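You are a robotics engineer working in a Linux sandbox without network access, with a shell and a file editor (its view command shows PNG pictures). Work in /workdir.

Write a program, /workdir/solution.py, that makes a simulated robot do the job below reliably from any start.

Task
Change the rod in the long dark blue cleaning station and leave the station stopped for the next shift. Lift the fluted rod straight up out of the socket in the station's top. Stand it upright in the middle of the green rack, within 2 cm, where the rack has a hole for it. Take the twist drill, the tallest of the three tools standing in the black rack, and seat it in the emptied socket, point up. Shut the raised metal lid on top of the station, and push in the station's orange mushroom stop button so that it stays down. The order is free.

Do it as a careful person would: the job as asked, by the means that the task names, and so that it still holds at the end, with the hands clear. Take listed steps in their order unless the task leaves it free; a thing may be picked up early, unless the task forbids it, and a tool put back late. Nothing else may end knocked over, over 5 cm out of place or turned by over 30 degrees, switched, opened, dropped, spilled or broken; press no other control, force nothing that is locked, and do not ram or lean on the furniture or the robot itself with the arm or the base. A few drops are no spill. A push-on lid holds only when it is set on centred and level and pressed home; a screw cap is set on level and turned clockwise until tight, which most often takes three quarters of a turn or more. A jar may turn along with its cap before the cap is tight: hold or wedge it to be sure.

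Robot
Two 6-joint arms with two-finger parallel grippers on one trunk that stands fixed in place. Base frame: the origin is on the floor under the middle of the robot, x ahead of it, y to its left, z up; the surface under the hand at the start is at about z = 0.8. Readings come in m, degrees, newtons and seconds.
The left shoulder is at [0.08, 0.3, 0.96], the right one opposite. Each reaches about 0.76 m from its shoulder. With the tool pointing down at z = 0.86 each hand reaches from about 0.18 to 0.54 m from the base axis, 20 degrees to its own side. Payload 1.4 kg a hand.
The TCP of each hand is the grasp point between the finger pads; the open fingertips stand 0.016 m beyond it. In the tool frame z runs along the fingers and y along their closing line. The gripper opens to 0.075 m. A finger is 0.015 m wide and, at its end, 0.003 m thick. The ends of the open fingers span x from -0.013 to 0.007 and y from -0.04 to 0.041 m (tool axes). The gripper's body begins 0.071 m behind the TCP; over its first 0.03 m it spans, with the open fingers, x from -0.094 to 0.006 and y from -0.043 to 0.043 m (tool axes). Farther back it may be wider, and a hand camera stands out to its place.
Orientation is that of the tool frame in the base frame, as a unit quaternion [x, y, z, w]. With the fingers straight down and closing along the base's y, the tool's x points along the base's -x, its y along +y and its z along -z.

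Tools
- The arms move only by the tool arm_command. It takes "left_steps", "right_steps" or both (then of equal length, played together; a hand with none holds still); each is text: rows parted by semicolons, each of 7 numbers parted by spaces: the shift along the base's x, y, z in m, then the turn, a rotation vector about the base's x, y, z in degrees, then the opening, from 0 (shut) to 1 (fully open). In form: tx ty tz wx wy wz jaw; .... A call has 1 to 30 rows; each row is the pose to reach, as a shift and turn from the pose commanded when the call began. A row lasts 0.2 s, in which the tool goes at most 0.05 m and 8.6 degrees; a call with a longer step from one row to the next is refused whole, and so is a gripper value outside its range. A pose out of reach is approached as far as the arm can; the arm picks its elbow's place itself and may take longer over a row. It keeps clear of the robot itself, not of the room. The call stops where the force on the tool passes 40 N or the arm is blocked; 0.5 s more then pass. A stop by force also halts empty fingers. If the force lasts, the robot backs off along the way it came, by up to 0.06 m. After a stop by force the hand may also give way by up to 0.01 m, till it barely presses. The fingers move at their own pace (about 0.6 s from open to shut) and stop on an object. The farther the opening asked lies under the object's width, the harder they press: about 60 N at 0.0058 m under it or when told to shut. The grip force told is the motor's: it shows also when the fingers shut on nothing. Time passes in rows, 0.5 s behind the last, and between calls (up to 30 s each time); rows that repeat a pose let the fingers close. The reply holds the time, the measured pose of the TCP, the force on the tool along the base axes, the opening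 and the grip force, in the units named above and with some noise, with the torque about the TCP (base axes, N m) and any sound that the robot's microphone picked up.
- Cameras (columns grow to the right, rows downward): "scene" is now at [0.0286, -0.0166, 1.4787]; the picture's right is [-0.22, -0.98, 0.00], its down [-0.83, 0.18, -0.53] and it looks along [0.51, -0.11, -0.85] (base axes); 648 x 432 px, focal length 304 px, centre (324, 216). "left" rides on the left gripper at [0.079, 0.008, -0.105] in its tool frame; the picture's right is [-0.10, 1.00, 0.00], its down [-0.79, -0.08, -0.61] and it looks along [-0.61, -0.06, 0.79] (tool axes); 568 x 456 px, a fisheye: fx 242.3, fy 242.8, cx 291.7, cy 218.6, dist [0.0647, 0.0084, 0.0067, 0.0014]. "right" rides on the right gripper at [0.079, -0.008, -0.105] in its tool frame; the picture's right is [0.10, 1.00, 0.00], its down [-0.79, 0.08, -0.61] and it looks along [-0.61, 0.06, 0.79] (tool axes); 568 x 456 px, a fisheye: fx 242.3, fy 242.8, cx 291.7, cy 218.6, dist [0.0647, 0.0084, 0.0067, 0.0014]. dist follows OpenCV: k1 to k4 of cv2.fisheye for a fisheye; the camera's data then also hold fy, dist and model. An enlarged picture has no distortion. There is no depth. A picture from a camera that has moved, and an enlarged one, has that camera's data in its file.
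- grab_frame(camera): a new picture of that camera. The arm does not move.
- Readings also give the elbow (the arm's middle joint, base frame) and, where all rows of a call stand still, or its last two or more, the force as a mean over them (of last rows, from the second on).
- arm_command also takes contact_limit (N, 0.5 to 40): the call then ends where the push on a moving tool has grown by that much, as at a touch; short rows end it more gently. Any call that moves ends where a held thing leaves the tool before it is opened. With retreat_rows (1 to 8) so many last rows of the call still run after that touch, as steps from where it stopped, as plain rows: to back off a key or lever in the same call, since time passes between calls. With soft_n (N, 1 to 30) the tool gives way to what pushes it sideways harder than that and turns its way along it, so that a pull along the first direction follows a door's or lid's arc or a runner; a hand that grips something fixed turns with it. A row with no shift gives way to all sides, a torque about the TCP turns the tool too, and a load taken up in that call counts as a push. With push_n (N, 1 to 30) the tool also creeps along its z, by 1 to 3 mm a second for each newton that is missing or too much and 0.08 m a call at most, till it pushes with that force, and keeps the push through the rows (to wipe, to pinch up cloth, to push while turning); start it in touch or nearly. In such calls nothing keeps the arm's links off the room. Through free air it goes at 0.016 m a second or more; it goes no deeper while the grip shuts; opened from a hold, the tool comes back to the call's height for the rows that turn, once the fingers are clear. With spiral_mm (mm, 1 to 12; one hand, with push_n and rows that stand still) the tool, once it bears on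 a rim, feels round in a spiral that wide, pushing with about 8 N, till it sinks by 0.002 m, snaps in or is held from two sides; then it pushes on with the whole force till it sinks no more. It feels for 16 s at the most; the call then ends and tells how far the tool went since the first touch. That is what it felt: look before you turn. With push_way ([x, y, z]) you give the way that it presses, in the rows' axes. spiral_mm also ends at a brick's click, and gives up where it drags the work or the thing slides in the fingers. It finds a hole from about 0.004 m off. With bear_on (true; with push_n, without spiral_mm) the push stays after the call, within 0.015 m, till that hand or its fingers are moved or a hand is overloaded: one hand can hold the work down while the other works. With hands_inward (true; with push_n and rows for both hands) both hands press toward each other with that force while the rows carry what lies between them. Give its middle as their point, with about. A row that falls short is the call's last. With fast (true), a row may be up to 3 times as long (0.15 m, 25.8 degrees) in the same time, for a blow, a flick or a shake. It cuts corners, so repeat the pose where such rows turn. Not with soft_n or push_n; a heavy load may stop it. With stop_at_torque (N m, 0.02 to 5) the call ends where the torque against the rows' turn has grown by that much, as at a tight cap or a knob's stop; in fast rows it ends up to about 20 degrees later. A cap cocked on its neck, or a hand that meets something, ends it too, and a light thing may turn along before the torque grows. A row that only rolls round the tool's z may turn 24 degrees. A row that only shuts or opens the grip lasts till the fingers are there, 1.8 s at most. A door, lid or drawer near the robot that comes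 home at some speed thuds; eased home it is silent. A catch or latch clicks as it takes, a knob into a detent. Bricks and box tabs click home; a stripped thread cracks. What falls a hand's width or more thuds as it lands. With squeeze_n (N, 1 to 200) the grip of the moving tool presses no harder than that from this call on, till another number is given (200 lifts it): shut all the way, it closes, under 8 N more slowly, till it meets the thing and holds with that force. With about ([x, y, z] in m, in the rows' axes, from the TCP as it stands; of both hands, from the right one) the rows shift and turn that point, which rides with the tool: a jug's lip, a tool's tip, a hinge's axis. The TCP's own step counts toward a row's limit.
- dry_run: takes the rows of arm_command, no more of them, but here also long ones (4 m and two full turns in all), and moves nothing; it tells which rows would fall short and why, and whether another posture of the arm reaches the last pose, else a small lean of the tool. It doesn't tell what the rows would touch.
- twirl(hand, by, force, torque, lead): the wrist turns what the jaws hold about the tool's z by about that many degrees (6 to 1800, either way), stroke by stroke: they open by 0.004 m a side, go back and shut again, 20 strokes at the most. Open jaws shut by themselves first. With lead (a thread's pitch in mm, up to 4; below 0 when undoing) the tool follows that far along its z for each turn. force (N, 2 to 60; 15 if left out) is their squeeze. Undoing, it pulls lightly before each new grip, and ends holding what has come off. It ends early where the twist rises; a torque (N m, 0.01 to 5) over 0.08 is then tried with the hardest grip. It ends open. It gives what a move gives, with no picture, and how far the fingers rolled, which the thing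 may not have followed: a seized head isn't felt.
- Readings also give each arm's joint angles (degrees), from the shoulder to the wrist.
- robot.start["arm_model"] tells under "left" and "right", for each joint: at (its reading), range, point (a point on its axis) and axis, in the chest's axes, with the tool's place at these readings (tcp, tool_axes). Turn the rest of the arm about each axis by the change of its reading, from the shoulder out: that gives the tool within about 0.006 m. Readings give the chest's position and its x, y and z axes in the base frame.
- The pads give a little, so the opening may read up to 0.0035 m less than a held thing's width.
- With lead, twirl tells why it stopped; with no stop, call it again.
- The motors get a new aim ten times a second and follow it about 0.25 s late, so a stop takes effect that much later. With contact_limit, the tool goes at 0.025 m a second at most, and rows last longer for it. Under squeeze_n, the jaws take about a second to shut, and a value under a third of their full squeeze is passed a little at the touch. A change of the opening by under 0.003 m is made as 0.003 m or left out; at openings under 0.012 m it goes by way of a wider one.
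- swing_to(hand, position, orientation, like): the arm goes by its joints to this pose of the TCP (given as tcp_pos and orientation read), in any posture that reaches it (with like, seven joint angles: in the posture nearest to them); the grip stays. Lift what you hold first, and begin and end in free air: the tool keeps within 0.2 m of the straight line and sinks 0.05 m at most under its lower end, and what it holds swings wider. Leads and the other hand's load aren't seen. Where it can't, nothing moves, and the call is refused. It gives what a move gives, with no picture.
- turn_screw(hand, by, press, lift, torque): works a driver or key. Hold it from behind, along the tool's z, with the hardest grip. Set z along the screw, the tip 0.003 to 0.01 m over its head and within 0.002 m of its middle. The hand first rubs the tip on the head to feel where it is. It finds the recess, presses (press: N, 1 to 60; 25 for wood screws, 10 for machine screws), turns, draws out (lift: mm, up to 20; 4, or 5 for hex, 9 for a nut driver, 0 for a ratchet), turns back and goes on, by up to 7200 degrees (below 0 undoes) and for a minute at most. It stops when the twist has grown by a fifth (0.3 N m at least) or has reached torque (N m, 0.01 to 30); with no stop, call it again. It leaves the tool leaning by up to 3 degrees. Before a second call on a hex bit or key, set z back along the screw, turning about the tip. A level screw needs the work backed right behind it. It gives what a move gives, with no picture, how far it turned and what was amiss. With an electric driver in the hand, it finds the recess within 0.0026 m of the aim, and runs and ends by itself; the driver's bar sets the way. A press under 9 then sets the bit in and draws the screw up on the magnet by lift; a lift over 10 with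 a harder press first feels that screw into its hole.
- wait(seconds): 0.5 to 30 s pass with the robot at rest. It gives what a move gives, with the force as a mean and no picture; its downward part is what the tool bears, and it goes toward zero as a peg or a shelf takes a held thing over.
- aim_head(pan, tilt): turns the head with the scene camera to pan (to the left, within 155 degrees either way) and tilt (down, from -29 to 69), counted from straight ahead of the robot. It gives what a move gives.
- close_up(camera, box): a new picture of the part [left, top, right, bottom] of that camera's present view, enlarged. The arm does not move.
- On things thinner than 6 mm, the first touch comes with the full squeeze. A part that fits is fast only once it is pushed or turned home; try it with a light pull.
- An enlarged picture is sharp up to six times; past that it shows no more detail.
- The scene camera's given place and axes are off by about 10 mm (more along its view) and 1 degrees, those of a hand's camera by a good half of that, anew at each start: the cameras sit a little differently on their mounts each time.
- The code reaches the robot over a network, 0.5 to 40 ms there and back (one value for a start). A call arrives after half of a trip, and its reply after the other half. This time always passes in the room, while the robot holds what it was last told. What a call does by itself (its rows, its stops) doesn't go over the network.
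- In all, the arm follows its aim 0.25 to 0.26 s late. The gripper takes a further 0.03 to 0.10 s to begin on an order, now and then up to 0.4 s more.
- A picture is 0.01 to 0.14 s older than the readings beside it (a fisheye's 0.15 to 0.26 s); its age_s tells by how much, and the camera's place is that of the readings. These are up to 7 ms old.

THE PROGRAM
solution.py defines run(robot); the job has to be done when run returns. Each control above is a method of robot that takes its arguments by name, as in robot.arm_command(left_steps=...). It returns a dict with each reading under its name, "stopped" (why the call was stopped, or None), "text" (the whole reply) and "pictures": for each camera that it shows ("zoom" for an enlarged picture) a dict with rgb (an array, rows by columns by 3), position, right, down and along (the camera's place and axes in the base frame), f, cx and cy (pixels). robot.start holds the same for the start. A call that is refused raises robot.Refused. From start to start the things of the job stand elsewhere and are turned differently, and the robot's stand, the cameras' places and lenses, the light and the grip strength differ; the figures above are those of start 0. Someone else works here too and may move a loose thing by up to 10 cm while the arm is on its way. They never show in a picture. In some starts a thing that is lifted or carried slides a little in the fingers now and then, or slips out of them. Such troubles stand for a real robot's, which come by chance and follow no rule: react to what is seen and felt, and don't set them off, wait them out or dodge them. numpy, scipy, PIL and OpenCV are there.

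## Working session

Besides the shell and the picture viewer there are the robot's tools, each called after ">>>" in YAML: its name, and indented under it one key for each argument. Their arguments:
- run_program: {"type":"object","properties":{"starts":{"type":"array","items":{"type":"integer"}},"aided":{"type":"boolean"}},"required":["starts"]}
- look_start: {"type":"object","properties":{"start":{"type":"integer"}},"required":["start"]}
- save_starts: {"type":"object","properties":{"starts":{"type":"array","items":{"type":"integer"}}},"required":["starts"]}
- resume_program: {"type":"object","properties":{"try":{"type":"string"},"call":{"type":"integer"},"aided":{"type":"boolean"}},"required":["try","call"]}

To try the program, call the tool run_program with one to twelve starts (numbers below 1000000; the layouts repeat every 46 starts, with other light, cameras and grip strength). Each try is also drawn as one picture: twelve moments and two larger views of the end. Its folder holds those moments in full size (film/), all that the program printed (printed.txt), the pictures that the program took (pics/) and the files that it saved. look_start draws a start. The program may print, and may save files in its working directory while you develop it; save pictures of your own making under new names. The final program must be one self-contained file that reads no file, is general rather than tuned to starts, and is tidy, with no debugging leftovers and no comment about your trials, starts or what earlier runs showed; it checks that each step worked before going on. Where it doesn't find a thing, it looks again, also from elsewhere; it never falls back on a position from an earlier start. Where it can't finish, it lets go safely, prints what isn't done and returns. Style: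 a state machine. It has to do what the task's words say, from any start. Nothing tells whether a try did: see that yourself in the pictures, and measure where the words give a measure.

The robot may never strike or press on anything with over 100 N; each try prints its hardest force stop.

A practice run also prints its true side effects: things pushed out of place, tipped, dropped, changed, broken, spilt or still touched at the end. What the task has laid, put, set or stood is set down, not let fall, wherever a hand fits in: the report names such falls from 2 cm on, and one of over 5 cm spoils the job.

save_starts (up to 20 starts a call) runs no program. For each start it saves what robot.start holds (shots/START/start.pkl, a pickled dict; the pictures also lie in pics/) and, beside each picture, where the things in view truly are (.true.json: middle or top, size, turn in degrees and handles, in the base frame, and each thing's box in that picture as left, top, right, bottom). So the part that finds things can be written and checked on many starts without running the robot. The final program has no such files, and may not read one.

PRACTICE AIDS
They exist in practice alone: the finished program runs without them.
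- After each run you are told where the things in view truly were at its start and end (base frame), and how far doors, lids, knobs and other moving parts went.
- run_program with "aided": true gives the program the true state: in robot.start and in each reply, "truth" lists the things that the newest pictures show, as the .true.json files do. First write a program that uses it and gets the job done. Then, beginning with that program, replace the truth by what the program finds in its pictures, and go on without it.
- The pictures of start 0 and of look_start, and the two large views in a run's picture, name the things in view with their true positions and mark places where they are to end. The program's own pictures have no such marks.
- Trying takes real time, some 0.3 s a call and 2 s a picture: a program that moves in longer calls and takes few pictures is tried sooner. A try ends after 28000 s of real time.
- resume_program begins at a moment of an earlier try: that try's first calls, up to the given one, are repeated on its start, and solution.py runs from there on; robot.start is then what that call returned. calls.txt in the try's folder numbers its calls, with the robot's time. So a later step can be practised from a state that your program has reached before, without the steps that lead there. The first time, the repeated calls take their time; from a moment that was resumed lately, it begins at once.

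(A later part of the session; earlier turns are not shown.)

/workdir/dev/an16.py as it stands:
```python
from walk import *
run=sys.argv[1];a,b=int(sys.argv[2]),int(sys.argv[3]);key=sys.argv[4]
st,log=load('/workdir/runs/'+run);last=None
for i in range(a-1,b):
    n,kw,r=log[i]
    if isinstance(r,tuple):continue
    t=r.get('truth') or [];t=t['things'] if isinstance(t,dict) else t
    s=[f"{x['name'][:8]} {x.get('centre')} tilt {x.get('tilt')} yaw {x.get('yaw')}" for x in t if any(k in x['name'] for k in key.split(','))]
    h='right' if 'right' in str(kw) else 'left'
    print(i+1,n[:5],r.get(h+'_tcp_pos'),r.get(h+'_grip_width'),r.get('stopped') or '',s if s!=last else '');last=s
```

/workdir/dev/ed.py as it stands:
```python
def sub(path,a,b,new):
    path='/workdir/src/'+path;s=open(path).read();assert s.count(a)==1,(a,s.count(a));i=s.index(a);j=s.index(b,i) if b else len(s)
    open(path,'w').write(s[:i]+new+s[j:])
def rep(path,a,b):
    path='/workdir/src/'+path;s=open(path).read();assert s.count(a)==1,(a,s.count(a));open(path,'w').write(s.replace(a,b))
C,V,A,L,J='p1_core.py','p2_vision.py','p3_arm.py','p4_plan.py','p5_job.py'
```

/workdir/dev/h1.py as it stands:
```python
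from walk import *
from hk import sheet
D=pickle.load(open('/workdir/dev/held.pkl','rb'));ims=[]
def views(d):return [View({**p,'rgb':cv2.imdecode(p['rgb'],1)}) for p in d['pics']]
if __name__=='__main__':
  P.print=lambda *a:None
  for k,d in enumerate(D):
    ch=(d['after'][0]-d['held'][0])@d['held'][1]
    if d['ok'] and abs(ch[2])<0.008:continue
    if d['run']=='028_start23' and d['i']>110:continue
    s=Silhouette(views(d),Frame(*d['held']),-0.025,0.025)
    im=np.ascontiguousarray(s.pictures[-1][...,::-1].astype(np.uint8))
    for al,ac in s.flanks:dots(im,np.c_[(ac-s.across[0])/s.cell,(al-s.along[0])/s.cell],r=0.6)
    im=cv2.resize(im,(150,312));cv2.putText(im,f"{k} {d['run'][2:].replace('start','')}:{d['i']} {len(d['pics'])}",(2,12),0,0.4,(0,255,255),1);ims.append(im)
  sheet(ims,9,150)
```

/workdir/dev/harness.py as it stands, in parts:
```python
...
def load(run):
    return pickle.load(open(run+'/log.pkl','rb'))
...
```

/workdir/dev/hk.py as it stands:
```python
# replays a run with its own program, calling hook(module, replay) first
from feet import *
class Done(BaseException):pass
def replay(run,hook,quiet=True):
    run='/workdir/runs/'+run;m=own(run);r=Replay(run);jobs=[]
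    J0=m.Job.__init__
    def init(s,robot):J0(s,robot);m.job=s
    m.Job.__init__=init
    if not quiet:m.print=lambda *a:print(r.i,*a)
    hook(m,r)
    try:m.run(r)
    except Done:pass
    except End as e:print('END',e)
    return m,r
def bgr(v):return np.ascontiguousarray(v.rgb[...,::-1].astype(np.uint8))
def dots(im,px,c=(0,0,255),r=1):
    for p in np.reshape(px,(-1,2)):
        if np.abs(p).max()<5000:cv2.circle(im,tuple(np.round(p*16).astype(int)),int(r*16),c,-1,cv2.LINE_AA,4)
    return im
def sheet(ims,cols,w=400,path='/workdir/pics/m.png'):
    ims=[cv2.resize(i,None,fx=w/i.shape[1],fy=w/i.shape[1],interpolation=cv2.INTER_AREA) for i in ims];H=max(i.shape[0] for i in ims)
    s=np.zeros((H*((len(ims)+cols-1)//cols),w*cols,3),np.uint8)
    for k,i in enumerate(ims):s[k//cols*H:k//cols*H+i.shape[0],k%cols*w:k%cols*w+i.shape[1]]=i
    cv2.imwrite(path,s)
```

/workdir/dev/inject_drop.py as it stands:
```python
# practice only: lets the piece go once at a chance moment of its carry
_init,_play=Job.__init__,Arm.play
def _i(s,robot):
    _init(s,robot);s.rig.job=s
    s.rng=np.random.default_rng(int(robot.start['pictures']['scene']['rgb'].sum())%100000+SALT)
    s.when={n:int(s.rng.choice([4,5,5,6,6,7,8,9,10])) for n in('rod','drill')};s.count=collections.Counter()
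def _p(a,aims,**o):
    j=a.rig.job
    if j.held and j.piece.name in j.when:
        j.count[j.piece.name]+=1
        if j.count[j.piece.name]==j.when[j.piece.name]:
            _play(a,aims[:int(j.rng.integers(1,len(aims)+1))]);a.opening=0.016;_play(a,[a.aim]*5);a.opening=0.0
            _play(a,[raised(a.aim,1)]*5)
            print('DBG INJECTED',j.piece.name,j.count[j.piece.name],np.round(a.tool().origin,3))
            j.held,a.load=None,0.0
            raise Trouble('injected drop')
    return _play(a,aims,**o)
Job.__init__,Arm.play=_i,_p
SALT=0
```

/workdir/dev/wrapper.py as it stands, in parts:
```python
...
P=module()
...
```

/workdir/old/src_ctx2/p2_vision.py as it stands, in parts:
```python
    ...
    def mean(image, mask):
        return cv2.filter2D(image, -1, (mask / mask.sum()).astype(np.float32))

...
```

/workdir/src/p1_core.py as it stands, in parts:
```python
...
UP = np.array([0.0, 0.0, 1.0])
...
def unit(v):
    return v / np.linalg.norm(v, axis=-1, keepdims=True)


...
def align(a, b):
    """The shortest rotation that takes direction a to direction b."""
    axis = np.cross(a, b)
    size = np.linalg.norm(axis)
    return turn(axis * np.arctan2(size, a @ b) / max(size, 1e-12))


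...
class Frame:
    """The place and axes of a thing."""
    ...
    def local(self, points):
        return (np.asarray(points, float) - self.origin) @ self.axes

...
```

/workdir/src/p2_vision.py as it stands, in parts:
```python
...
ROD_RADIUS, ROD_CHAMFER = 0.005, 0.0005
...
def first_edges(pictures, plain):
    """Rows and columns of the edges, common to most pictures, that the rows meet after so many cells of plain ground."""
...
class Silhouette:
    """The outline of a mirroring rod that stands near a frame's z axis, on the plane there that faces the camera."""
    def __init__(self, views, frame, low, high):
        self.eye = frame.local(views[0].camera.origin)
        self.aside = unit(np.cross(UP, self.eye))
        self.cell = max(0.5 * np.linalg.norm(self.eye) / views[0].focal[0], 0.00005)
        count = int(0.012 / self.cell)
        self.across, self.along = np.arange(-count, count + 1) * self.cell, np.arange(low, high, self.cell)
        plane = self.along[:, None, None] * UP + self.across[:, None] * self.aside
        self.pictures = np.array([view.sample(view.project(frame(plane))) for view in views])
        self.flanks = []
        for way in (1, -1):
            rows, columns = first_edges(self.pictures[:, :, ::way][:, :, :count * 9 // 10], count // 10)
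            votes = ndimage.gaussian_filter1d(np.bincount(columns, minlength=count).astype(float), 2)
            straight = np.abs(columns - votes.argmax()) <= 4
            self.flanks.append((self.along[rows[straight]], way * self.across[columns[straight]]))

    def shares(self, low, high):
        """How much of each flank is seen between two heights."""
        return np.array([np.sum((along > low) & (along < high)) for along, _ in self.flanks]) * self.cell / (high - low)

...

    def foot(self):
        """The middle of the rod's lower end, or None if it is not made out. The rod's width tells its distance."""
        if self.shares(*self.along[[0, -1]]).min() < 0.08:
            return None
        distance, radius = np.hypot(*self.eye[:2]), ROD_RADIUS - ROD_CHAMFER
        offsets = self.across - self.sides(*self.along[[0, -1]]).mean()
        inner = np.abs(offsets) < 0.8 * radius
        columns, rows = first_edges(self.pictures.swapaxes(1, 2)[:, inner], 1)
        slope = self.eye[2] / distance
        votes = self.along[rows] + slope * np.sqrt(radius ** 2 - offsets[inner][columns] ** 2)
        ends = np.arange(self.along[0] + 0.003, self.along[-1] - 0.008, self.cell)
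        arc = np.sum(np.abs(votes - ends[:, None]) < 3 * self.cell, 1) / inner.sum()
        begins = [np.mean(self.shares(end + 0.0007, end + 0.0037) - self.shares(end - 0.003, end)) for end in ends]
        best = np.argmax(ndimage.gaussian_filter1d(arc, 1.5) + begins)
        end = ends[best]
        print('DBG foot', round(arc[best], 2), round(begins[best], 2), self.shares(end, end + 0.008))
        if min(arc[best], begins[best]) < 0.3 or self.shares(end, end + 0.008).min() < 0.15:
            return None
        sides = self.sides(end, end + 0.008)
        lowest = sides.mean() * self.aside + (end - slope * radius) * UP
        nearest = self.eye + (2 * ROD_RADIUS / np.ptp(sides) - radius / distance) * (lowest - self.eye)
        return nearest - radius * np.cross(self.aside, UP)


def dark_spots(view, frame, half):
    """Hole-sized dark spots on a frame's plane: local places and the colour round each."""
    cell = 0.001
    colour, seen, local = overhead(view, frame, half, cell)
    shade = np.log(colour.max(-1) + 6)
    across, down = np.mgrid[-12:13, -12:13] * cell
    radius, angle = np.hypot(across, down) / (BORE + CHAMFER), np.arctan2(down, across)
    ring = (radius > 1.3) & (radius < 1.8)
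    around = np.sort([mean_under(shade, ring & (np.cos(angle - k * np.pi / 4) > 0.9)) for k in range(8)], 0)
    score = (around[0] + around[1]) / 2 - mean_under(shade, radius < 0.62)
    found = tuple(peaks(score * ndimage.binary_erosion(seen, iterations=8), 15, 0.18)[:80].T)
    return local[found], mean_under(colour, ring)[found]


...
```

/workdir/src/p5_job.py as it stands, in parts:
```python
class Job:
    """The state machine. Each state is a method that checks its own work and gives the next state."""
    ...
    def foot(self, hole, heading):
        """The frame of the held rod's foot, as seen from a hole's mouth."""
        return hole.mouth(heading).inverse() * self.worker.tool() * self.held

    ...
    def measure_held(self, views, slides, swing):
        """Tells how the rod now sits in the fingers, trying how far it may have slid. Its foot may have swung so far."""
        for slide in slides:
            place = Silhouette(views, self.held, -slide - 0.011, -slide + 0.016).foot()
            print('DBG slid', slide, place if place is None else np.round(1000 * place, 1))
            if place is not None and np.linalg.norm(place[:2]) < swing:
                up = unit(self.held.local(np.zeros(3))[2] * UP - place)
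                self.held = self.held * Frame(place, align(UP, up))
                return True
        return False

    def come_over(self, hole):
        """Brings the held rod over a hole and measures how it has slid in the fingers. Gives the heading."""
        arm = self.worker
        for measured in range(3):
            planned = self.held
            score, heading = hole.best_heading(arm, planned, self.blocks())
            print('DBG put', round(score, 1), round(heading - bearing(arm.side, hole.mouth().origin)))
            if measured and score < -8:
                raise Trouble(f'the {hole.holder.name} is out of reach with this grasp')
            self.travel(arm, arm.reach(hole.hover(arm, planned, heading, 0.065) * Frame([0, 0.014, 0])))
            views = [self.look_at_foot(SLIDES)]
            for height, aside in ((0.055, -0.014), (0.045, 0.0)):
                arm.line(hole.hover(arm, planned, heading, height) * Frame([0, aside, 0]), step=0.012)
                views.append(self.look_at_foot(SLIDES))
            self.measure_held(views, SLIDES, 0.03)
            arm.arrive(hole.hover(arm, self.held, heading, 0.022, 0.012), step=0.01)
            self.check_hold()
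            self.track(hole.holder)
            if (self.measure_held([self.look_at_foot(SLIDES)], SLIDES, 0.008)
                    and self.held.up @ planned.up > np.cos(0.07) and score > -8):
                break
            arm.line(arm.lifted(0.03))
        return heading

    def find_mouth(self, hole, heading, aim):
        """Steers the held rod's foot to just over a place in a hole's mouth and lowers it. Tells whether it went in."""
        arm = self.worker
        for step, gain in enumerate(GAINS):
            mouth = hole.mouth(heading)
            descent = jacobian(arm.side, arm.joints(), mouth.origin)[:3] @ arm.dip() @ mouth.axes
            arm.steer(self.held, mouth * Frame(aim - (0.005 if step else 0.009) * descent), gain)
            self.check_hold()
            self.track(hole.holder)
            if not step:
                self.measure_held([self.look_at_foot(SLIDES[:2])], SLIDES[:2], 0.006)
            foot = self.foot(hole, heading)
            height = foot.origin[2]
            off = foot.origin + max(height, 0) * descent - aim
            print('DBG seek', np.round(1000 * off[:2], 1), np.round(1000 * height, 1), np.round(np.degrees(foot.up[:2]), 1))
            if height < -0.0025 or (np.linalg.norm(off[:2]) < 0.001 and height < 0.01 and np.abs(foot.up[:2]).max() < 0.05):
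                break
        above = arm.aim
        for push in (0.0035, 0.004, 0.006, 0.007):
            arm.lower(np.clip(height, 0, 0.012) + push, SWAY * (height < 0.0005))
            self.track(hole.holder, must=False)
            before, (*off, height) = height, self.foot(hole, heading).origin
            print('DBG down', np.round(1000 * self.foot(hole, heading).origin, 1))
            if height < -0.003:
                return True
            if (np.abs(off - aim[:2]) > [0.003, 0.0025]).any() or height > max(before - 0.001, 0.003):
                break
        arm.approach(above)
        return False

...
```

View /workdir/pics/m.png

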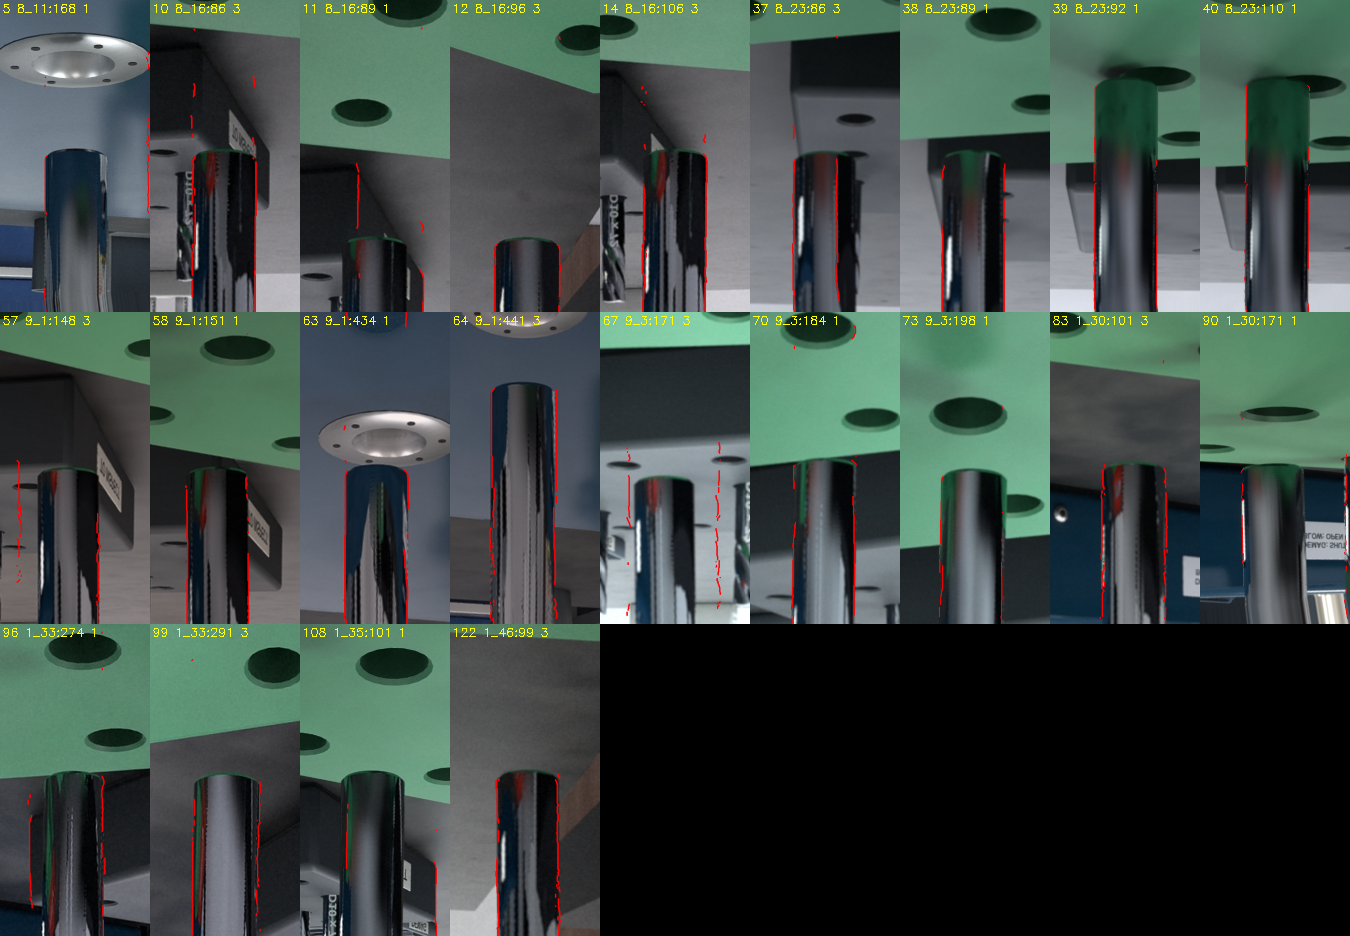

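```bash
cd /workdir/dev; python3 - <<'E'
from ed import *
sub(V,"        self.flanks = []\n","    def shares(",'''        edges = [first_edges(self.pictures[:, :, ::way][:, :, :count * 9 // 10], count // 14) for way in (1, -1)]
        votes = [ndimage.gaussian_filter1d(np.bincount(columns, 0.3 + rows / len(self.along), count), 2)
                 for rows, columns in edges]
        left, right = np.meshgrid(self.across[:count], -self.across[:count], indexing='ij')
        likely = np.exp(-((left + right) / 0.01) ** 2 - ((right - left - 2 * ROD_RADIUS) / 0.002) ** 2)
        pair = np.unravel_index(np.argmax(np.outer(*votes) * likely), likely.shape)
        self.flanks = []
        for way, column, (rows, columns) in zip((1, -1), pair, edges):
            straight = np.abs(columns - column) <= 4
            self.flanks.append((self.along[rows[straight]], way * self.across[columns[straight]]))

''')
sub(V,"    def foot(self):","\n\ndef dark_spots",'''    def foot(self):
        """How plainly the rod's lower end shows, and its middle or None. The rod's width tells its distance."""
        if self.shares(*self.along[[0, -1]]).min() < 0.08:
            return 0.0, None
        distance, radius = np.hypot(*self.eye[:2]), ROD_RADIUS - ROD_CHAMFER
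        offsets = self.across - self.sides(*self.along[[0, -1]]).mean()
        inner = np.abs(offsets) < 0.8 * radius
        columns, rows = first_edges(self.pictures.swapaxes(1, 2)[:, inner], 1)
        slope = self.eye[2] / distance
        votes = self.along[rows] + slope * np.sqrt(radius ** 2 - offsets[inner][columns] ** 2)
        ends = np.arange(self.along[0] + 0.003, self.along[-1] - 0.008, self.cell)
        arc = np.sum(np.abs(votes - ends[:, None]) < 3 * self.cell, 1) / inner.sum()
        begins = [np.mean(self.shares(end + 0.0007, end + 0.0037) - self.shares(end - 0.003, end)) for end in ends]
        best = np.argmax(ndimage.gaussian_filter1d(arc, 1.5) + begins)
        end = ends[best]
        flanks = self.shares(end, end + 0.008)
        print('DBG foot', round(arc[best], 2), round(begins[best], 2), flanks)
        if min(arc[best], begins[best]) < 0.2 or flanks.min() < 0.15 or arc[best] + begins[best] < 0.8:
            return 0.0, None
        sides = self.sides(end, end + 0.008)
        lowest = sides.mean() * self.aside + (end - slope * radius) * UP
        nearest = self.eye + (2 * ROD_RADIUS / np.ptp(sides) - radius / distance) * (lowest - self.eye)
        return arc[best] + begins[best] + flanks.mean(), nearest - radius * np.cross(self.aside, UP)
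''')
sub(J,"        for slide in slides:\n            place = Sil","    def come_over",'''        feet = [Silhouette(views, self.held, -slide - 0.011, -slide + 0.016).foot() for slide in slides]
        feet = [(score - 30 * np.linalg.norm(place), place) for score, place in feet
                if score and np.linalg.norm(place[:2]) < swing]
        print('DBG slid', [(round(s, 2), np.round(1000 * p, 1).tolist()) for s, p in feet])
        if feet:
            _, place = max(feet, key=lambda foot: foot[0])
            up = unit(self.held.local(np.zeros(3))[2] * UP - place)
            self.held = self.held * Frame(place, align(UP, up))
        return bool(feet)

''')
E
cat > h2.py <<'E'
from h1 import *
P.print=lambda *a:None
class S:pass
last=None;t=time.time();res=[]
for k,d in enumerate(D):
    s=S();s.held=Frame(*d['held']);ok=Job.measure_held(s,views(d),d['slides'],d['swing'])
    key=(d['run'],d['piece'])
    if key!=last:ref=Frame(*d['held']);print('\n',d['run'][2:].replace('start',''),d['piece'][0],end=': ')
    last=key;f=lambda o:'%d,%d,%d'%tuple(np.round(1000*ref.local(o)))
    new,old=f(s.held.origin) if ok else '--',f(d['after'][0]) if d['ok'] else '--'
    same=ok and d['ok'] and np.linalg.norm(s.held.origin-d['after'][0])<0.0015
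    print(('*' if len(d['pics'])==3 else '')+new+('' if same or new==old else f'<{k}:{old}>'),end=' ')
print(time.time()-t)
E
python3 h2.py
```

```text
 8_11 r: *1,0,0 2,0,0 2,-1,0 
 8_11 d: *5,0,-2 3,0,-2 5,0,-2<5:--> 4,0,-2 *7,-1,-3 3,-1,-2 3,-1,-2 
 8_16 r: *0,0,0<10:4,0,-15> -4,-2,2<11:--> *0,0,0 -1,0,0 *-- -1,0,-1 1,0,0 1,0,0 0,0,0 
 8_16 d: *2,0,-1 3,-1,-1 2,1,-1 *1,0,-1 2,0,-1 1,0,-1 1,0,-1 1,-1,-1 1,-1,-1 *-2,1,-9 -3,1,-9 -4,1,-9 
 8_17 r: *2,0,1 1,0,1 1,0,1 
 8_17 d: *0,0,-1 -1,0,0 0,0,-1 
 8_23 r: *-11,1,4<37:--> 2,0,0<38:2,0,11> -- -- -- -- -- -- 
 8_23 d: *-3,0,-1 0,-1,-1 -2,0,-1 
 9_0 r: *2,-2,4<48:8,-2,2> 6,-2,3 *6,-2,3 6,-2,2 5,-2,3 
 9_0 d: *4,-1,5 5,-2,4 4,-1,4 2,-1,4 
 9_1 r: *-- 7,1,-1<58:--> *4,1,-2 3,1,-1 4,1,-1 
 9_1 d: *9,0,-4 --<63:11,0,7> *7,1,-3 9,0,-4 12,0,-4 
 9_3 r: *-4,2,3<67:--> 7,2,1 *6,2,2 13,2,0<70:--> *7,2,1 12,2,-1 -- 
 9_3 d: *4,1,2 5,1,2 *7,1,2 7,1,1 5,1,2 5,1,2 
 9_4 r: *0,0,2 4,0,0 3,0,1 
 1_30 r: *-2,-1,1<83:--> 0,-1,0 0,-2,-1 -3,-2,0 -5,-2,0 -9,-1,2 -9,-2,1 -9,-2,1<90:--> 
 1_30 d: *0,-1,0 -1,-1,0 -2,-1,0 -2,-1,0 
 1_33 r: *6,1,3 -- *10,1,2 17,1,0 *11,1,2<99:--> 10,1,2 9,1,2 
 1_33 d: *0,0,0 0,1,0 -1,1,0 0,1,0 0,1,0 
 1_35 r: *3,1,-1 -- *1,1,0 0,1,0 1,1,0 
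 1_35 d: *0,0,0 0,0,0 2,0,-1 
 1_36 r: *0,1,0 1,1,0 1,1,0 
 1_36 d: *-1,1,0 1,1,-1 0,2,-1 0,1,-1 
 1_46 r: *4,-1,-1<122:--> 2,0,0 1,0,0 
 1_46 d: *-1,-1,0 1,-1,-1 -1,-1,0 -1,-1,-1 
 1_47 r: *1,0,0 2,0,0 1,0,0 -1,0,0 
 1_47 d: *-2,0,-1 1,0,-1 0,-1,-1 
 1_48 r: *2,0,0 1,0,0 0,0,0 
 1_48 d: *1,0,-1 1,0,-1 1,0,-1 
 1_57 r: *1,-1,2 1,-1,3 1,-1,2 
 1_57 d: *0,0,0 3,0,-1 -1,0,0 0,0,1 22.36477565765381
```

```bash
cd /workdir/dev; python3 - <<'E'
from ed import *
rep(J,"SLIDES, 0.008)\n","SLIDES, 0.014)\n")
rep(J,"SLIDES[:2], 0.006)","SLIDES[:2], 0.011)")
E
sed -i 's/^SALT=.*/SALT=1/' inject_drop.py; cp inject_drop.py inject.py; cat > short.sh <<'E'
#!/bin/bash
# short.sh run : the states and troubles of a try
grep -E "DBG (state|INJ|fetch|pinch|lay|ways)|^[0-9]+ [a-zA-Z_]+:|Not done|Error|Traceback" /workdir/runs/$1/dbg.txt | awk '$1>=75 || !/^[0-9]/' | sed 's/DBG //; s/state //' | cut -c1-${2:-60} | tr '\n' ';' | sed 's/;/; /g'; echo
E
chmod +x short.sh
```

```text
(no output)
```

>>> run_program:
  starts: [4,12,25,33]
  aided: true

```text
start 4: the program ran to its end; ended at 693 s after 551 calls; force stops 2, the hardest at 42 N; side effects: task rod tipped; task rod on the floor; task rod was dropped, not set down; fluted ball-nose rod was let fall 87 cm into its place; picture: runs/032_start4/film.png
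truly, at the start (base frame, m): fluted ball-nose rod middle [0.742, 0.261, 0.906], turned 0.0 degrees; finished rod rack middle [0.4, 0.257, 0.817], turned 96.0 degrees; carbide drill middle [0.371, 0.081, 0.852], turned 141.0 degrees; station rod socket top [0.742, 0.261, 0.856], turned 0.0 degrees; demagnetiser lid middle [0.764, 0.21, 0.946], turned to 105.0 degrees (shut 0.0, open 105.0); station emergency stop middle [0.696, -0.137, 0.899], slid to 0.0 (shut 0.0, open 0.006); short end mill middle [0.434, 0.299, 0.844], turned 96.0 degrees; green rod tray middle [0.456, 0.42, 0.808], turned 0.0 degrees; short end mill middle [0.333, 0.119, 0.844], turned 47.0 degrees; incoming rod rack middle [0.371, 0.1, 0.817], turned 0.0 degrees; carbide rod blank middle [0.535, -0.158, 0.809], turned -90.0 degrees; short end mill middle [0.409, 0.081, 0.844], turned -125.0 degrees; grey rod tray middle [0.535, -0.12, 0.808], turned 0.0 degrees; thick end mill middle [0.456, 0.548, 0.81], turned -90.0 degrees; red rod tray middle [0.456, 0.56, 0.808], turned 0.0 degrees; packing tube middle [0.5, -0.665, 0.85], turned 0.0 degrees
truly, at the end (base frame, m): finished rod rack middle [0.4, 0.257, 0.817], turned 96.0 degrees; carbide drill middle [0.742, 0.261, 0.901], turned -59.0 degrees; station rod socket top [0.742, 0.261, 0.856], turned 0.0 degrees; demagnetiser lid middle [0.764, 0.127, 0.874], turned to -0.0 degrees (shut 0.0, open 105.0); station emergency stop middle [0.696, -0.137, 0.893], slid to 0.006 (shut 0.0, open 0.006); tube cap middle [0.5, -0.665, 0.901], turned 0.0 degrees; thick end mill middle [0.456, 0.548, 0.81], turned -90.0 degrees; red rod tray middle [0.456, 0.56, 0.808], turned 0.0 degrees; packing tube middle [0.5, -0.665, 0.85], turned 0.0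 degrees
truly, parts that move: demagnetiser lid turns from 0 (shut) to 105 (open) degrees: 105 at the start, -0 to 105 on the way, -0 at the end; station emergency stop slides from 0 (shut) to 6 (open) mm: 0 at the start, 0 to 6 on the way, 6 at the end; gauge lifting lever slides from 0 (shut) to 22 (open) mm: -0 at the start, -0 to -0 on the way, -0 at the end; station power selector turns from 0 (shut) to 60 (open) degrees: 60 at the start, 60 to 60 on the way, 60 at the end; blow button slides from 0 (shut) to 4 (open) mm: -0 at the start, -0 to -0 on the way, -0 at the end; demag button slides from 0 (shut) to 4 (open) mm: -0 at the start, -0 to -0 on the way, -0 at the end; reset button slides from 0 (shut) to 4 (open) mm: -0 at the start, -0 to -0 on the way, -0 at the end; stop button slides from 0 (shut) to 4 (open) mm: -0 at the start, -0 to -0 on the way, -0 at the end
take_piece: injected drop
find_piece: the left arm was stopped: stopped in row 5 (left hand): the force on the tool passed its limit at 42 N (the readings are from after the stop); the commanded pose is now the measured one
find_piece: the left arm was stopped: stopped in row 7 (left hand): the force on the tool passed its limit at 40 N (the readings are from after the stop); the commanded pose is now the measured one
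fetch_piece: the rod was not made out where it lies
fetch_piece: the rod was not made out where it lies
fetch_piece: the rod was not made out where it lies
fetch_piece: the rod was not made out where it lies
fetch_piece: the rod was not made out where it lies
fetch_piece: the rod was not made out where it lies
fetch_piece: the rod was not made out where it lies
fetch_piece: the rod was not made out where it lies
fetch_piece: the rod was not made out where it lies
fetch_piece: the rod was not made out where it lies
fetch_piece: the rod was not made out where it lies
fetch_piece: the rod was not made out where it lies
fetch_piece: the rod was not made out where it lies
fetch_piece: the rod was not made out where it lies
fetch_piece: the rod was not made out where it lies
set_piece: injected drop
Not done: the rod is not in the green rack.

start 12: the program ran to its end; ended at 768 s after 714 calls; force stops 0; side effects: task rod tipped; mill tipped; task rod on the floor; mill was pushed out of place; task rod was dropped, not set down; picture: runs/032_start12/film.png
truly, at the start (base frame, m): fluted ball-nose rod middle [0.742, -0.139, 0.906], turned 0.0 degrees; finished rod rack middle [0.274, -0.101, 0.817], turned 97.0 degrees; carbide drill middle [0.371, -0.313, 0.852], turned 143.0 degrees; station rod socket top [0.742, -0.139, 0.856], turned 0.0 degrees; demagnetiser lid middle [0.764, -0.19, 0.946], turned to 105.0 degrees (shut 0.0, open 105.0); station emergency stop middle [0.696, -0.537, 0.899], slid to 0.0 (shut 0.0, open 0.006); short end mill middle [0.409, -0.312, 0.844], turned -124.0 degrees; incoming rod rack middle [0.37, -0.294, 0.817], turned 2.0 degrees; short end mill middle [0.332, -0.277, 0.844], turned 49.0 degrees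; red rod tray middle [0.455, 0.16, 0.808], turned 0.0 degrees; thick end mill middle [0.455, 0.148, 0.81], turned -90.0 degrees; grey rod tray middle [0.535, -0.52, 0.808], turned 0.0 degrees; short end mill middle [0.307, -0.059, 0.844], turned 97.0 degrees; green rod tray middle [0.455, 0.02, 0.808], turned 0.0 degrees; carbide rod blank middle [0.535, -0.558, 0.809], turned -90.0 degrees
truly, at the end (base frame, m): fluted ball-nose rod middle [0.491, -0.69, 0.005], turned -31.0 degrees; finished rod rack middle [0.274, -0.101, 0.817], turned 97.0 degrees; carbide drill middle [0.742, -0.139, 0.901], turned -134.0 degrees; station rod socket top [0.742, -0.139, 0.856], turned 0.0 degrees; demagnetiser lid middle [0.764, -0.273, 0.874], turned to -0.0 degrees (shut 0.0, open 105.0); station emergency stop middle [0.696, -0.537, 0.893], slid to 0.006 (shut 0.0, open 0.006); short end mill middle [0.332, -0.277, 0.844], turned 49.0 degrees; short end mill middle [0.375, -0.31, 0.839], turned -92.0 degrees; incoming rod rack middle [0.37, -0.294, 0.817], turned 2.0 degrees
truly, parts that move: demagnetiser lid turns from 0 (shut) to 105 (open) degrees: 105 at the start, -0 to 105 on the way, -0 at the end; station emergency stop slides from 0 (shut) to 6 (open) mm: 0 at the start, 0 to 6 on the way, 6 at the end; station power selector turns from 0 (shut) to 60 (open) degrees: 60 at the start, 60 to 60 on the way, 60 at the end; stop button slides from 0 (shut) to 4 (open) mm: -0 at the start, -0 to -0 on the way, -0 at the end; blow button slides from 0 (shut) to 4 (open) mm: -0 at the start, -0 to -0 on the way, -0 at the end; demag button slides from 0 (shut) to 4 (open) mm: -0 at the start, -0 to -0 on the way, -0 at the end; reset button slides from 0 (shut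) to 4 (open) mm: -0 at the start, -0 to -0 on the way, -0 at the end; gauge lifting lever slides from 0 (shut) to 22 (open) mm: -0 at the start, -0 to -0 on the way, -0 at the end
set_piece: injected drop
seek_piece: the rod was not found on the bench
seek_piece: the rod was not found on the bench
seek_piece: the rod was not found on the bench
seek_piece: the rod was not found on the bench
seek_piece: the rod was not found on the bench
seek_piece: the rod was not found on the bench
seek_piece: the rod was not found on the bench
seek_piece: the rod was not found on the bench
seek_piece: the rod was not found on the bench
seek_piece: the rod was not found on the bench
seek_piece: the rod was not found on the bench
seek_piece: the rod was not found on the bench
seek_piece: the rod was not found on the bench
seek_piece: the rod was not found on the bench
seek_piece: the rod was not found on the bench
seek_piece: the rod was not found on the bench
take_piece: injected drop
take_piece: the fingers missed the drill
take_piece: the right arm was stopped: stopped in row 4 (right hand): the held thing left the tool; the commanded pose is now the measured one
fetch_piece: the right arm was stopped: stopped in row 4 (right hand): the held thing left the tool; the commanded pose is now the measured one
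Not done: the rod is not in the green rack.

start 25: the program ran to its end; ended at 829 s after 553 calls; force stops 1, the hardest at 40 N; side effects: none; picture: runs/032_start25/film.png
truly, at the start (base frame, m): fluted ball-nose rod middle [0.792, 0.311, 0.906], turned 0.0 degrees; finished rod rack middle [0.461, 0.315, 0.817], turned 18.0 degrees; carbide drill middle [0.433, 0.131, 0.852], turned 141.0 degrees; station rod socket top [0.792, 0.311, 0.856], turned 0.0 degrees; demagnetiser lid middle [0.814, 0.26, 0.946], turned to 105.0 degrees (shut 0.0, open 105.0); station emergency stop middle [0.746, -0.087, 0.899], slid to 0.0 (shut 0.0, open 0.006); short end mill middle [0.509, 0.291, 0.844], turned 18.0 degrees; short end mill middle [0.395, 0.169, 0.844], turned 47.0 degrees; incoming rod rack middle [0.433, 0.15, 0.817], turned 0.0 degrees; short end mill middle [0.471, 0.131, 0.844], turned -125.0 degrees; green rod tray middle [0.518, 0.47, 0.808], turned 0.0 degrees; carbide rod blank middle [0.585, -0.108, 0.809], turned -90.0 degrees; grey rod tray middle [0.585, -0.07, 0.808], turned 0.0 degrees; thick end mill middle [0.518, 0.598, 0.81], turned -90.0 degrees; red rod tray middle [0.518, 0.61, 0.808], turned 0.0 degrees; tube cap middle [0.55, -0.615, 0.901], turned 0.0 degrees
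truly, at the end (base frame, m): fluted ball-nose rod middle [0.47, 0.316, 0.858], turned -71.0 degrees; finished rod rack middle [0.47, 0.316, 0.817], turned 19.0 degrees; carbide drill middle [0.792, 0.311, 0.901], turned 1.0 degrees; station rod socket top [0.792, 0.311, 0.856], turned 0.0 degrees; demagnetiser lid middle [0.814, 0.177, 0.874], turned to -0.0 degrees (shut 0.0, open 105.0); station emergency stop middle [0.746, -0.087, 0.893], slid to 0.006 (shut 0.0, open 0.006); tube cap middle [0.55, -0.615, 0.901], turned 0.0 degrees
truly, parts that move: demagnetiser lid turns from 0 (shut) to 105 (open) degrees: 105 at the start, -0 to 105 on the way, -0 at the end; station emergency stop slides from 0 (shut) to 6 (open) mm: 0 at the start, 0 to 6 on the way, 6 at the end; gauge lifting lever slides from 0 (shut) to 22 (open) mm: -0 at the start, -0 to -0 on the way, -0 at the end; station power selector turns from 0 (shut) to 60 (open) degrees: 60 at the start, 60 to 60 on the way, 60 at the end; blow button slides from 0 (shut) to 4 (open) mm: -0 at the start, -0 to -0 on the way, -0 at the end; stop button slides from 0 (shut) to 4 (open) mm: -0 at the start, -0 to -0 on the way, -0 at the end; demag button slides from 0 (shut) to 4 (open) mm: -0 at the start, -0 to -0 on the way, -0 at the end; reset button slides from 0 (shut) to 4 (open) mm: -0 at the start, -0 to -0 on the way, -0 at the end
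set_piece: injected drop
set_piece: injected drop
fetch_piece: the drill was not made out where it lies
fetch_piece: the drill was not made out where it lies
fetch_piece: the drill was not made out where it lies
fetch_piece: the drill was not made out where it lies
fetch_piece: the drill was not made out where it lies
fetch_piece: the drill was not made out where it lies
fetch_piece: the left arm was stopped: stopped in row 2 (left hand): the force on the tool passed its limit at 40 N (the readings are from after the stop); the commanded pose is now the measured one
fetch_piece: the fingers missed the drill
fetch_piece: the fingers missed the drill

start 33: the program ran to its end; ended at 1027 s after 680 calls; force stops 1, the hardest at 40 N; side effects: none; picture: runs/032_start33/film.png
truly, at the start (base frame, m): fluted ball-nose rod middle [0.742, 0.311, 0.906], turned 0.0 degrees; finished rod rack middle [0.342, 0.294, 0.817], turned -50.0 degrees; carbide drill middle [0.45, 0.085, 0.852], turned 141.0 degrees; station rod socket top [0.742, 0.311, 0.856], turned 0.0 degrees; demagnetiser lid middle [0.764, 0.26, 0.946], turned to 105.0 degrees (shut 0.0, open 105.0); station emergency stop middle [0.696, -0.087, 0.899], slid to 0.0 (shut 0.0, open 0.006); short end mill middle [0.337, 0.24, 0.844], turned -50.0 degrees; short end mill middle [0.412, 0.123, 0.844], turned 47.0 degrees; green rod tray middle [0.535, 0.424, 0.808], turned 0.0 degrees; incoming rod rack middle [0.45, 0.104, 0.817], turned 0.0 degrees; short end mill middle [0.488, 0.085, 0.844], turned -125.0 degrees; carbide rod blank middle [0.535, -0.108, 0.809], turned -90.0 degrees; grey rod tray middle [0.535, -0.07, 0.808], turned 0.0 degrees; thick end mill middle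 [0.535, 0.552, 0.81], turned -90.0 degrees; red rod tray middle [0.535, 0.564, 0.808], turned 0.0 degrees; tube cap middle [0.5, -0.615, 0.901], turned 0.0 degrees
truly, at the end (base frame, m): fluted ball-nose rod middle [0.347, 0.293, 0.858], turned 110.0 degrees; finished rod rack middle [0.348, 0.293, 0.817], turned -51.0 degrees; carbide drill middle [0.743, 0.311, 0.901], turned 12.0 degrees; station rod socket top [0.742, 0.311, 0.856], turned 0.0 degrees; demagnetiser lid middle [0.764, 0.177, 0.874], turned to -0.0 degrees (shut 0.0, open 105.0); station emergency stop middle [0.696, -0.087, 0.893], slid to 0.006 (shut 0.0, open 0.006); tube cap middle [0.5, -0.615, 0.901], turned 0.0 degrees; packing tube middle [0.5, -0.615, 0.85], turned 0.0 degrees; short end mill middle [0.343, 0.24, 0.844], turned -51.0 degrees
truly, parts that move: demagnetiser lid turns from 0 (shut) to 105 (open) degrees: 105 at the start, -0 to 105 on the way, -0 at the end; station emergency stop slides from 0 (shut) to 6 (open) mm: 0 at the start, 0 to 6 on the way, 6 at the end; gauge lifting lever slides from 0 (shut) to 22 (open) mm: -0 at the start, -0 to -0 on the way, -0 at the end; station power selector turns from 0 (shut) to 60 (open) degrees: 60 at the start, 60 to 60 on the way, 60 at the end; blow button slides from 0 (shut) to 4 (open) mm: -0 at the start, -0 to -0 on the way, -0 at the end; stop button slides from 0 (shut) to 4 (open) mm: -0 at the start, -0 to -0 on the way, -0 at the end; demag button slides from 0 (shut) to 4 (open) mm: -0 at the start, -0 to -0 on the way, -0 at the end; reset button slides from 0 (shut) to 4 (open) mm: -0 at the start, -0 to -0 on the way, -0 at the end
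set_piece: injected drop
set_piece: injected drop
fetch_piece: the fingers missed the drill
fetch_piece: the fingers missed the drill
fetch_piece: the fingers missed the drill
fetch_piece: the fingers missed the drill
fetch_piece: the fingers missed the drill
fetch_piece: the fingers missed the drill
fetch_piece: the fingers missed the drill
fetch_piece: the fingers missed the drill
fetch_piece: the fingers missed the drill
fetch_piece: the fingers missed the drill
fetch_piece: the fingers missed the drill
```

```bash
cd /workdir/dev; awk '$1>=85 && $1<=125' ../runs/032_start4/dbg.txt | grep -v -E "DBG (round|lift|foot)" | cut -c1-170 | head -20; python3 an16.py 032_start4 88 108 'fluted' | grep -v close | cut -c1-150; python3 - <<'E'
from harness import *
st,log=load('/workdir/runs/032_start4')
for i,(n,kw,r) in enumerate(log[:130]):
    if n=='arm_command' and i>90 and (r['stopped'] or log[i+1][2].get('stopped')):print(i+1,r['left_joint angles'],r['left_tcp_pos'],r['left_ft_force'],r['left_wrist_torque'],[np.round([float(x) for x in s.split()][:6],3).tolist() for s in kw['left_steps'].split(';')][:7:2])
E
```

```text
85 DBG pick [-0.2 -0.1 -0.7] [1.3 0.1]
86 DBG held 0.0086 [53.7 -0.1 25.3] [-0.897  0.001 -0.443]
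92 DBG INJECTED rod 4 [0.758 0.25  0.959]
92 take_piece: injected drop
92 DBG state find_piece
93 find_piece: the left arm was stopped: stopped in row 5 (left hand): the force on the tool passed its limit at 42 N (the readings are from after the stop); the commande
101 DBG state find_piece
102 find_piece: the left arm was stopped: stopped in row 7 (left hand): the force on the tool passed its limit at 40 N (the readings are from after the stop); the command
110 DBG state find_piece
114 DBG stands [0.1121 0.0374] [np.float64(-2.8), np.float64(6.6)]
114 DBG state seek_piece
88 arm_c [0.7499, 0.2572, 0.9217] 0.0086  ['fluted b [0.742, 0.26, 0.916] tilt 1 yaw 0.0']
89 arm_c [0.7504, 0.2575, 0.9313] 0.0086  ['fluted b [0.742, 0.26, 0.925] tilt 1 yaw 0.0']
90 arm_c [0.7496, 0.2572, 0.9394] 0.0086  ['fluted b [0.742, 0.26, 0.933] tilt 1 yaw 0.0']
91 arm_c [0.7512, 0.2571, 0.9486] 0.0155  ['fluted b [0.742, 0.261, 0.906] tilt 0 yaw -1.0']
92 arm_c [0.7511, 0.2568, 0.9535] 0.0083  ['fluted b [0.742, 0.261, 0.911] tilt 0 yaw -1.0']
93 arm_c [0.7455, 0.2586, 0.9558] 0.0083 stopped in row 5 (left hand): the force on the tool passed its limit at 42 N (the readings are from after the
94 arm_c [0.7404, 0.2582, 0.9557] 0.0083  ['fluted b [0.737, 0.261, 0.913] tilt 7 yaw -1.0']
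95 arm_c [0.7394, 0.2587, 0.9563] 0.0083  ['fluted b [0.736, 0.261, 0.913] tilt 8 yaw 0.0']
96 arm_c [0.7395, 0.2587, 0.9562] 0.0083  
97 arm_c [0.7392, 0.2588, 0.9568] 0.0083  
98 arm_c [0.7394, 0.259, 0.957] 0.0083  ['fluted b [0.736, 0.261, 0.914] tilt 8 yaw 0.0']
99 arm_c [0.7391, 0.2588, 0.9571] 0.0083  
100 arm_c [0.7376, 0.2588, 0.9585] 0.0083  ['fluted b [0.735, 0.261, 0.914] tilt 9 yaw 0.0']
101 arm_c [0.736, 0.2592, 0.9579] 0.0083  ['fluted b [0.735, 0.261, 0.914] tilt 10 yaw 0.0']
102 arm_c [0.7422, 0.2596, 0.9595] 0.0083 stopped in row 7 (left hand): the force on the tool passed its limit at 40 N (the readings are from after th
103 arm_c [0.7368, 0.259, 0.9574] 0.0083  ['fluted b [0.735, 0.262, 0.916] tilt 10 yaw 0.0']
104 arm_c [0.7358, 0.2591, 0.9582] 0.0083  ['fluted b [0.734, 0.262, 0.916] tilt 11 yaw 1.0']
105 arm_c [0.7341, 0.2595, 0.9588] 0.0083  ['fluted b [0.733, 0.262, 0.916] tilt 12 yaw 1.0']
106 arm_c [0.7299, 0.2596, 0.9597] 0.0083  ['fluted b [0.731, 0.262, 0.916] tilt 14 yaw 1.0']
107 arm_c [0.7268, 0.26, 0.9598] 0.0083  ['fluted b [0.73, 0.262, 0.916] tilt 16 yaw 1.0']
108 arm_c [0.7234, 0.2604, 0.9595] 0.0083  ['fluted b [0.728, 0.262, 0.917] tilt 18 yaw 1.0']
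92 [4.0, 59.6, 0.0, 42.0, 15.9, 92.1, 1.3] [0.7511, 0.2568, 0.9535] [-0.7, -0.3, -2.6] [0.0, -0.12, 0.01] [[0.0, -0.0, 0.009, -0.034, -0.499, 0.0], [0.0, -0.0, 0.009, -0.034, -0.499, 0.0], [0.0, -0.0, 0.009, -0.034, -0.499, 0.0]]
93 [3.4, 54.4, 0.0, 53.7, 6.2, 90.0, 1.1] [0.7455, 0.2586, 0.9558] [-3.0, -0.9, -3.6] [-0.02, -0.27, -0.02] [[-0.008, 0.002, -0.015, 0.302, 2.829, -0.24], [-0.031, 0.013, -0.0, 0.62, 5.041, -0.203], [-0.071, 0.029, 0.019, 0.963, 8.434, -0.164], [-0.112, 0.041, 0.031, 1.121, 11.416, -0.151]]
101 [3.4, 62.7, 0.0, 30.1, 31.1, 90.1, 0.9] [0.736, 0.2592, 0.9579] [11.2, -0.5, -8.5] [0.02, -0.21, 0.03] [[-0.001, 0.0, -0.033, 0.2, 3.376, -0.0], [-0.004, 0.0, -0.027, 0.2, 3.38, -0.0], [-0.007, 0.0, -0.021, 0.2, 3.384, -0.0]]
102 [3.0, 57.6, 0.0, 43.2, 18.2, 88.7, 0.9] [0.7422, 0.2596, 0.9595] [2.2, 0.2, -2.4] [0.03, -0.29, 0.03] [[0.007, 0.003, -0.024, 0.26, 0.758, 0.205], [-0.003, 0.008, -0.015, 0.582, 1.202, 0.044], [-0.023, 0.019, -0.001, 0.906, 1.991, 0.359], [-0.052, 0.03, 0.012, 1.256, 2.912, 0.716]]
```

```bash
cd /workdir/dev; grep -n -E "INJ|take_piece|stands \[0.[5-9]|DBG (pick|held|plan|tools|sighted|pinch|fetch|ways|new)" ../runs/032_start12/dbg.txt | awk -F: '{sub(/^[0-9]+:/,""); print}' | awk '$1>=385 && $1<=560' | cut -c1-150 | head -50
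```

```text
408 DBG sighted green rack [-2.  2. -0.]
434 DBG sighted green rack [ 4. -3.  1.]
460 DBG sighted green rack [-2.  1. -0.]
486 DBG sighted green rack [-3.  2. -0.]
512 DBG sighted green rack [ 4. -2.  1.]
536 DBG sighted black rack [ 1.  1. -0.]
536 DBG state take_piece
536 DBG plan [ 9.7  9.   4.1  3.7  3.7  2.2  3.4  1.8  1.7  1.4 -4.2 -4.8] 25
544 DBG pick [-0.7 -1.2  1.1] [ 2.2 -0.2]
545 DBG pick [-0.9  0.4  0.7] [1.5 0.1]
546 DBG held 0.0084 [54.  -0.8 26.7] [-0.893  0.002 -0.45 ]
553 DBG INJECTED drill 5 [ 0.379 -0.314  0.946]
553 take_piece: injected drop
556 DBG sighted black rack [-2. -1. -1.]
557 DBG stands [0.6789 0.844 ] [np.float64(-3.5), np.float64(6.3)]
557 DBG state take_piece
557 DBG plan [10.2  9.   4.6  4.2  4.2  2.7  3.9  2.3  2.1  1.9 -3.8 -4.3] 25
```

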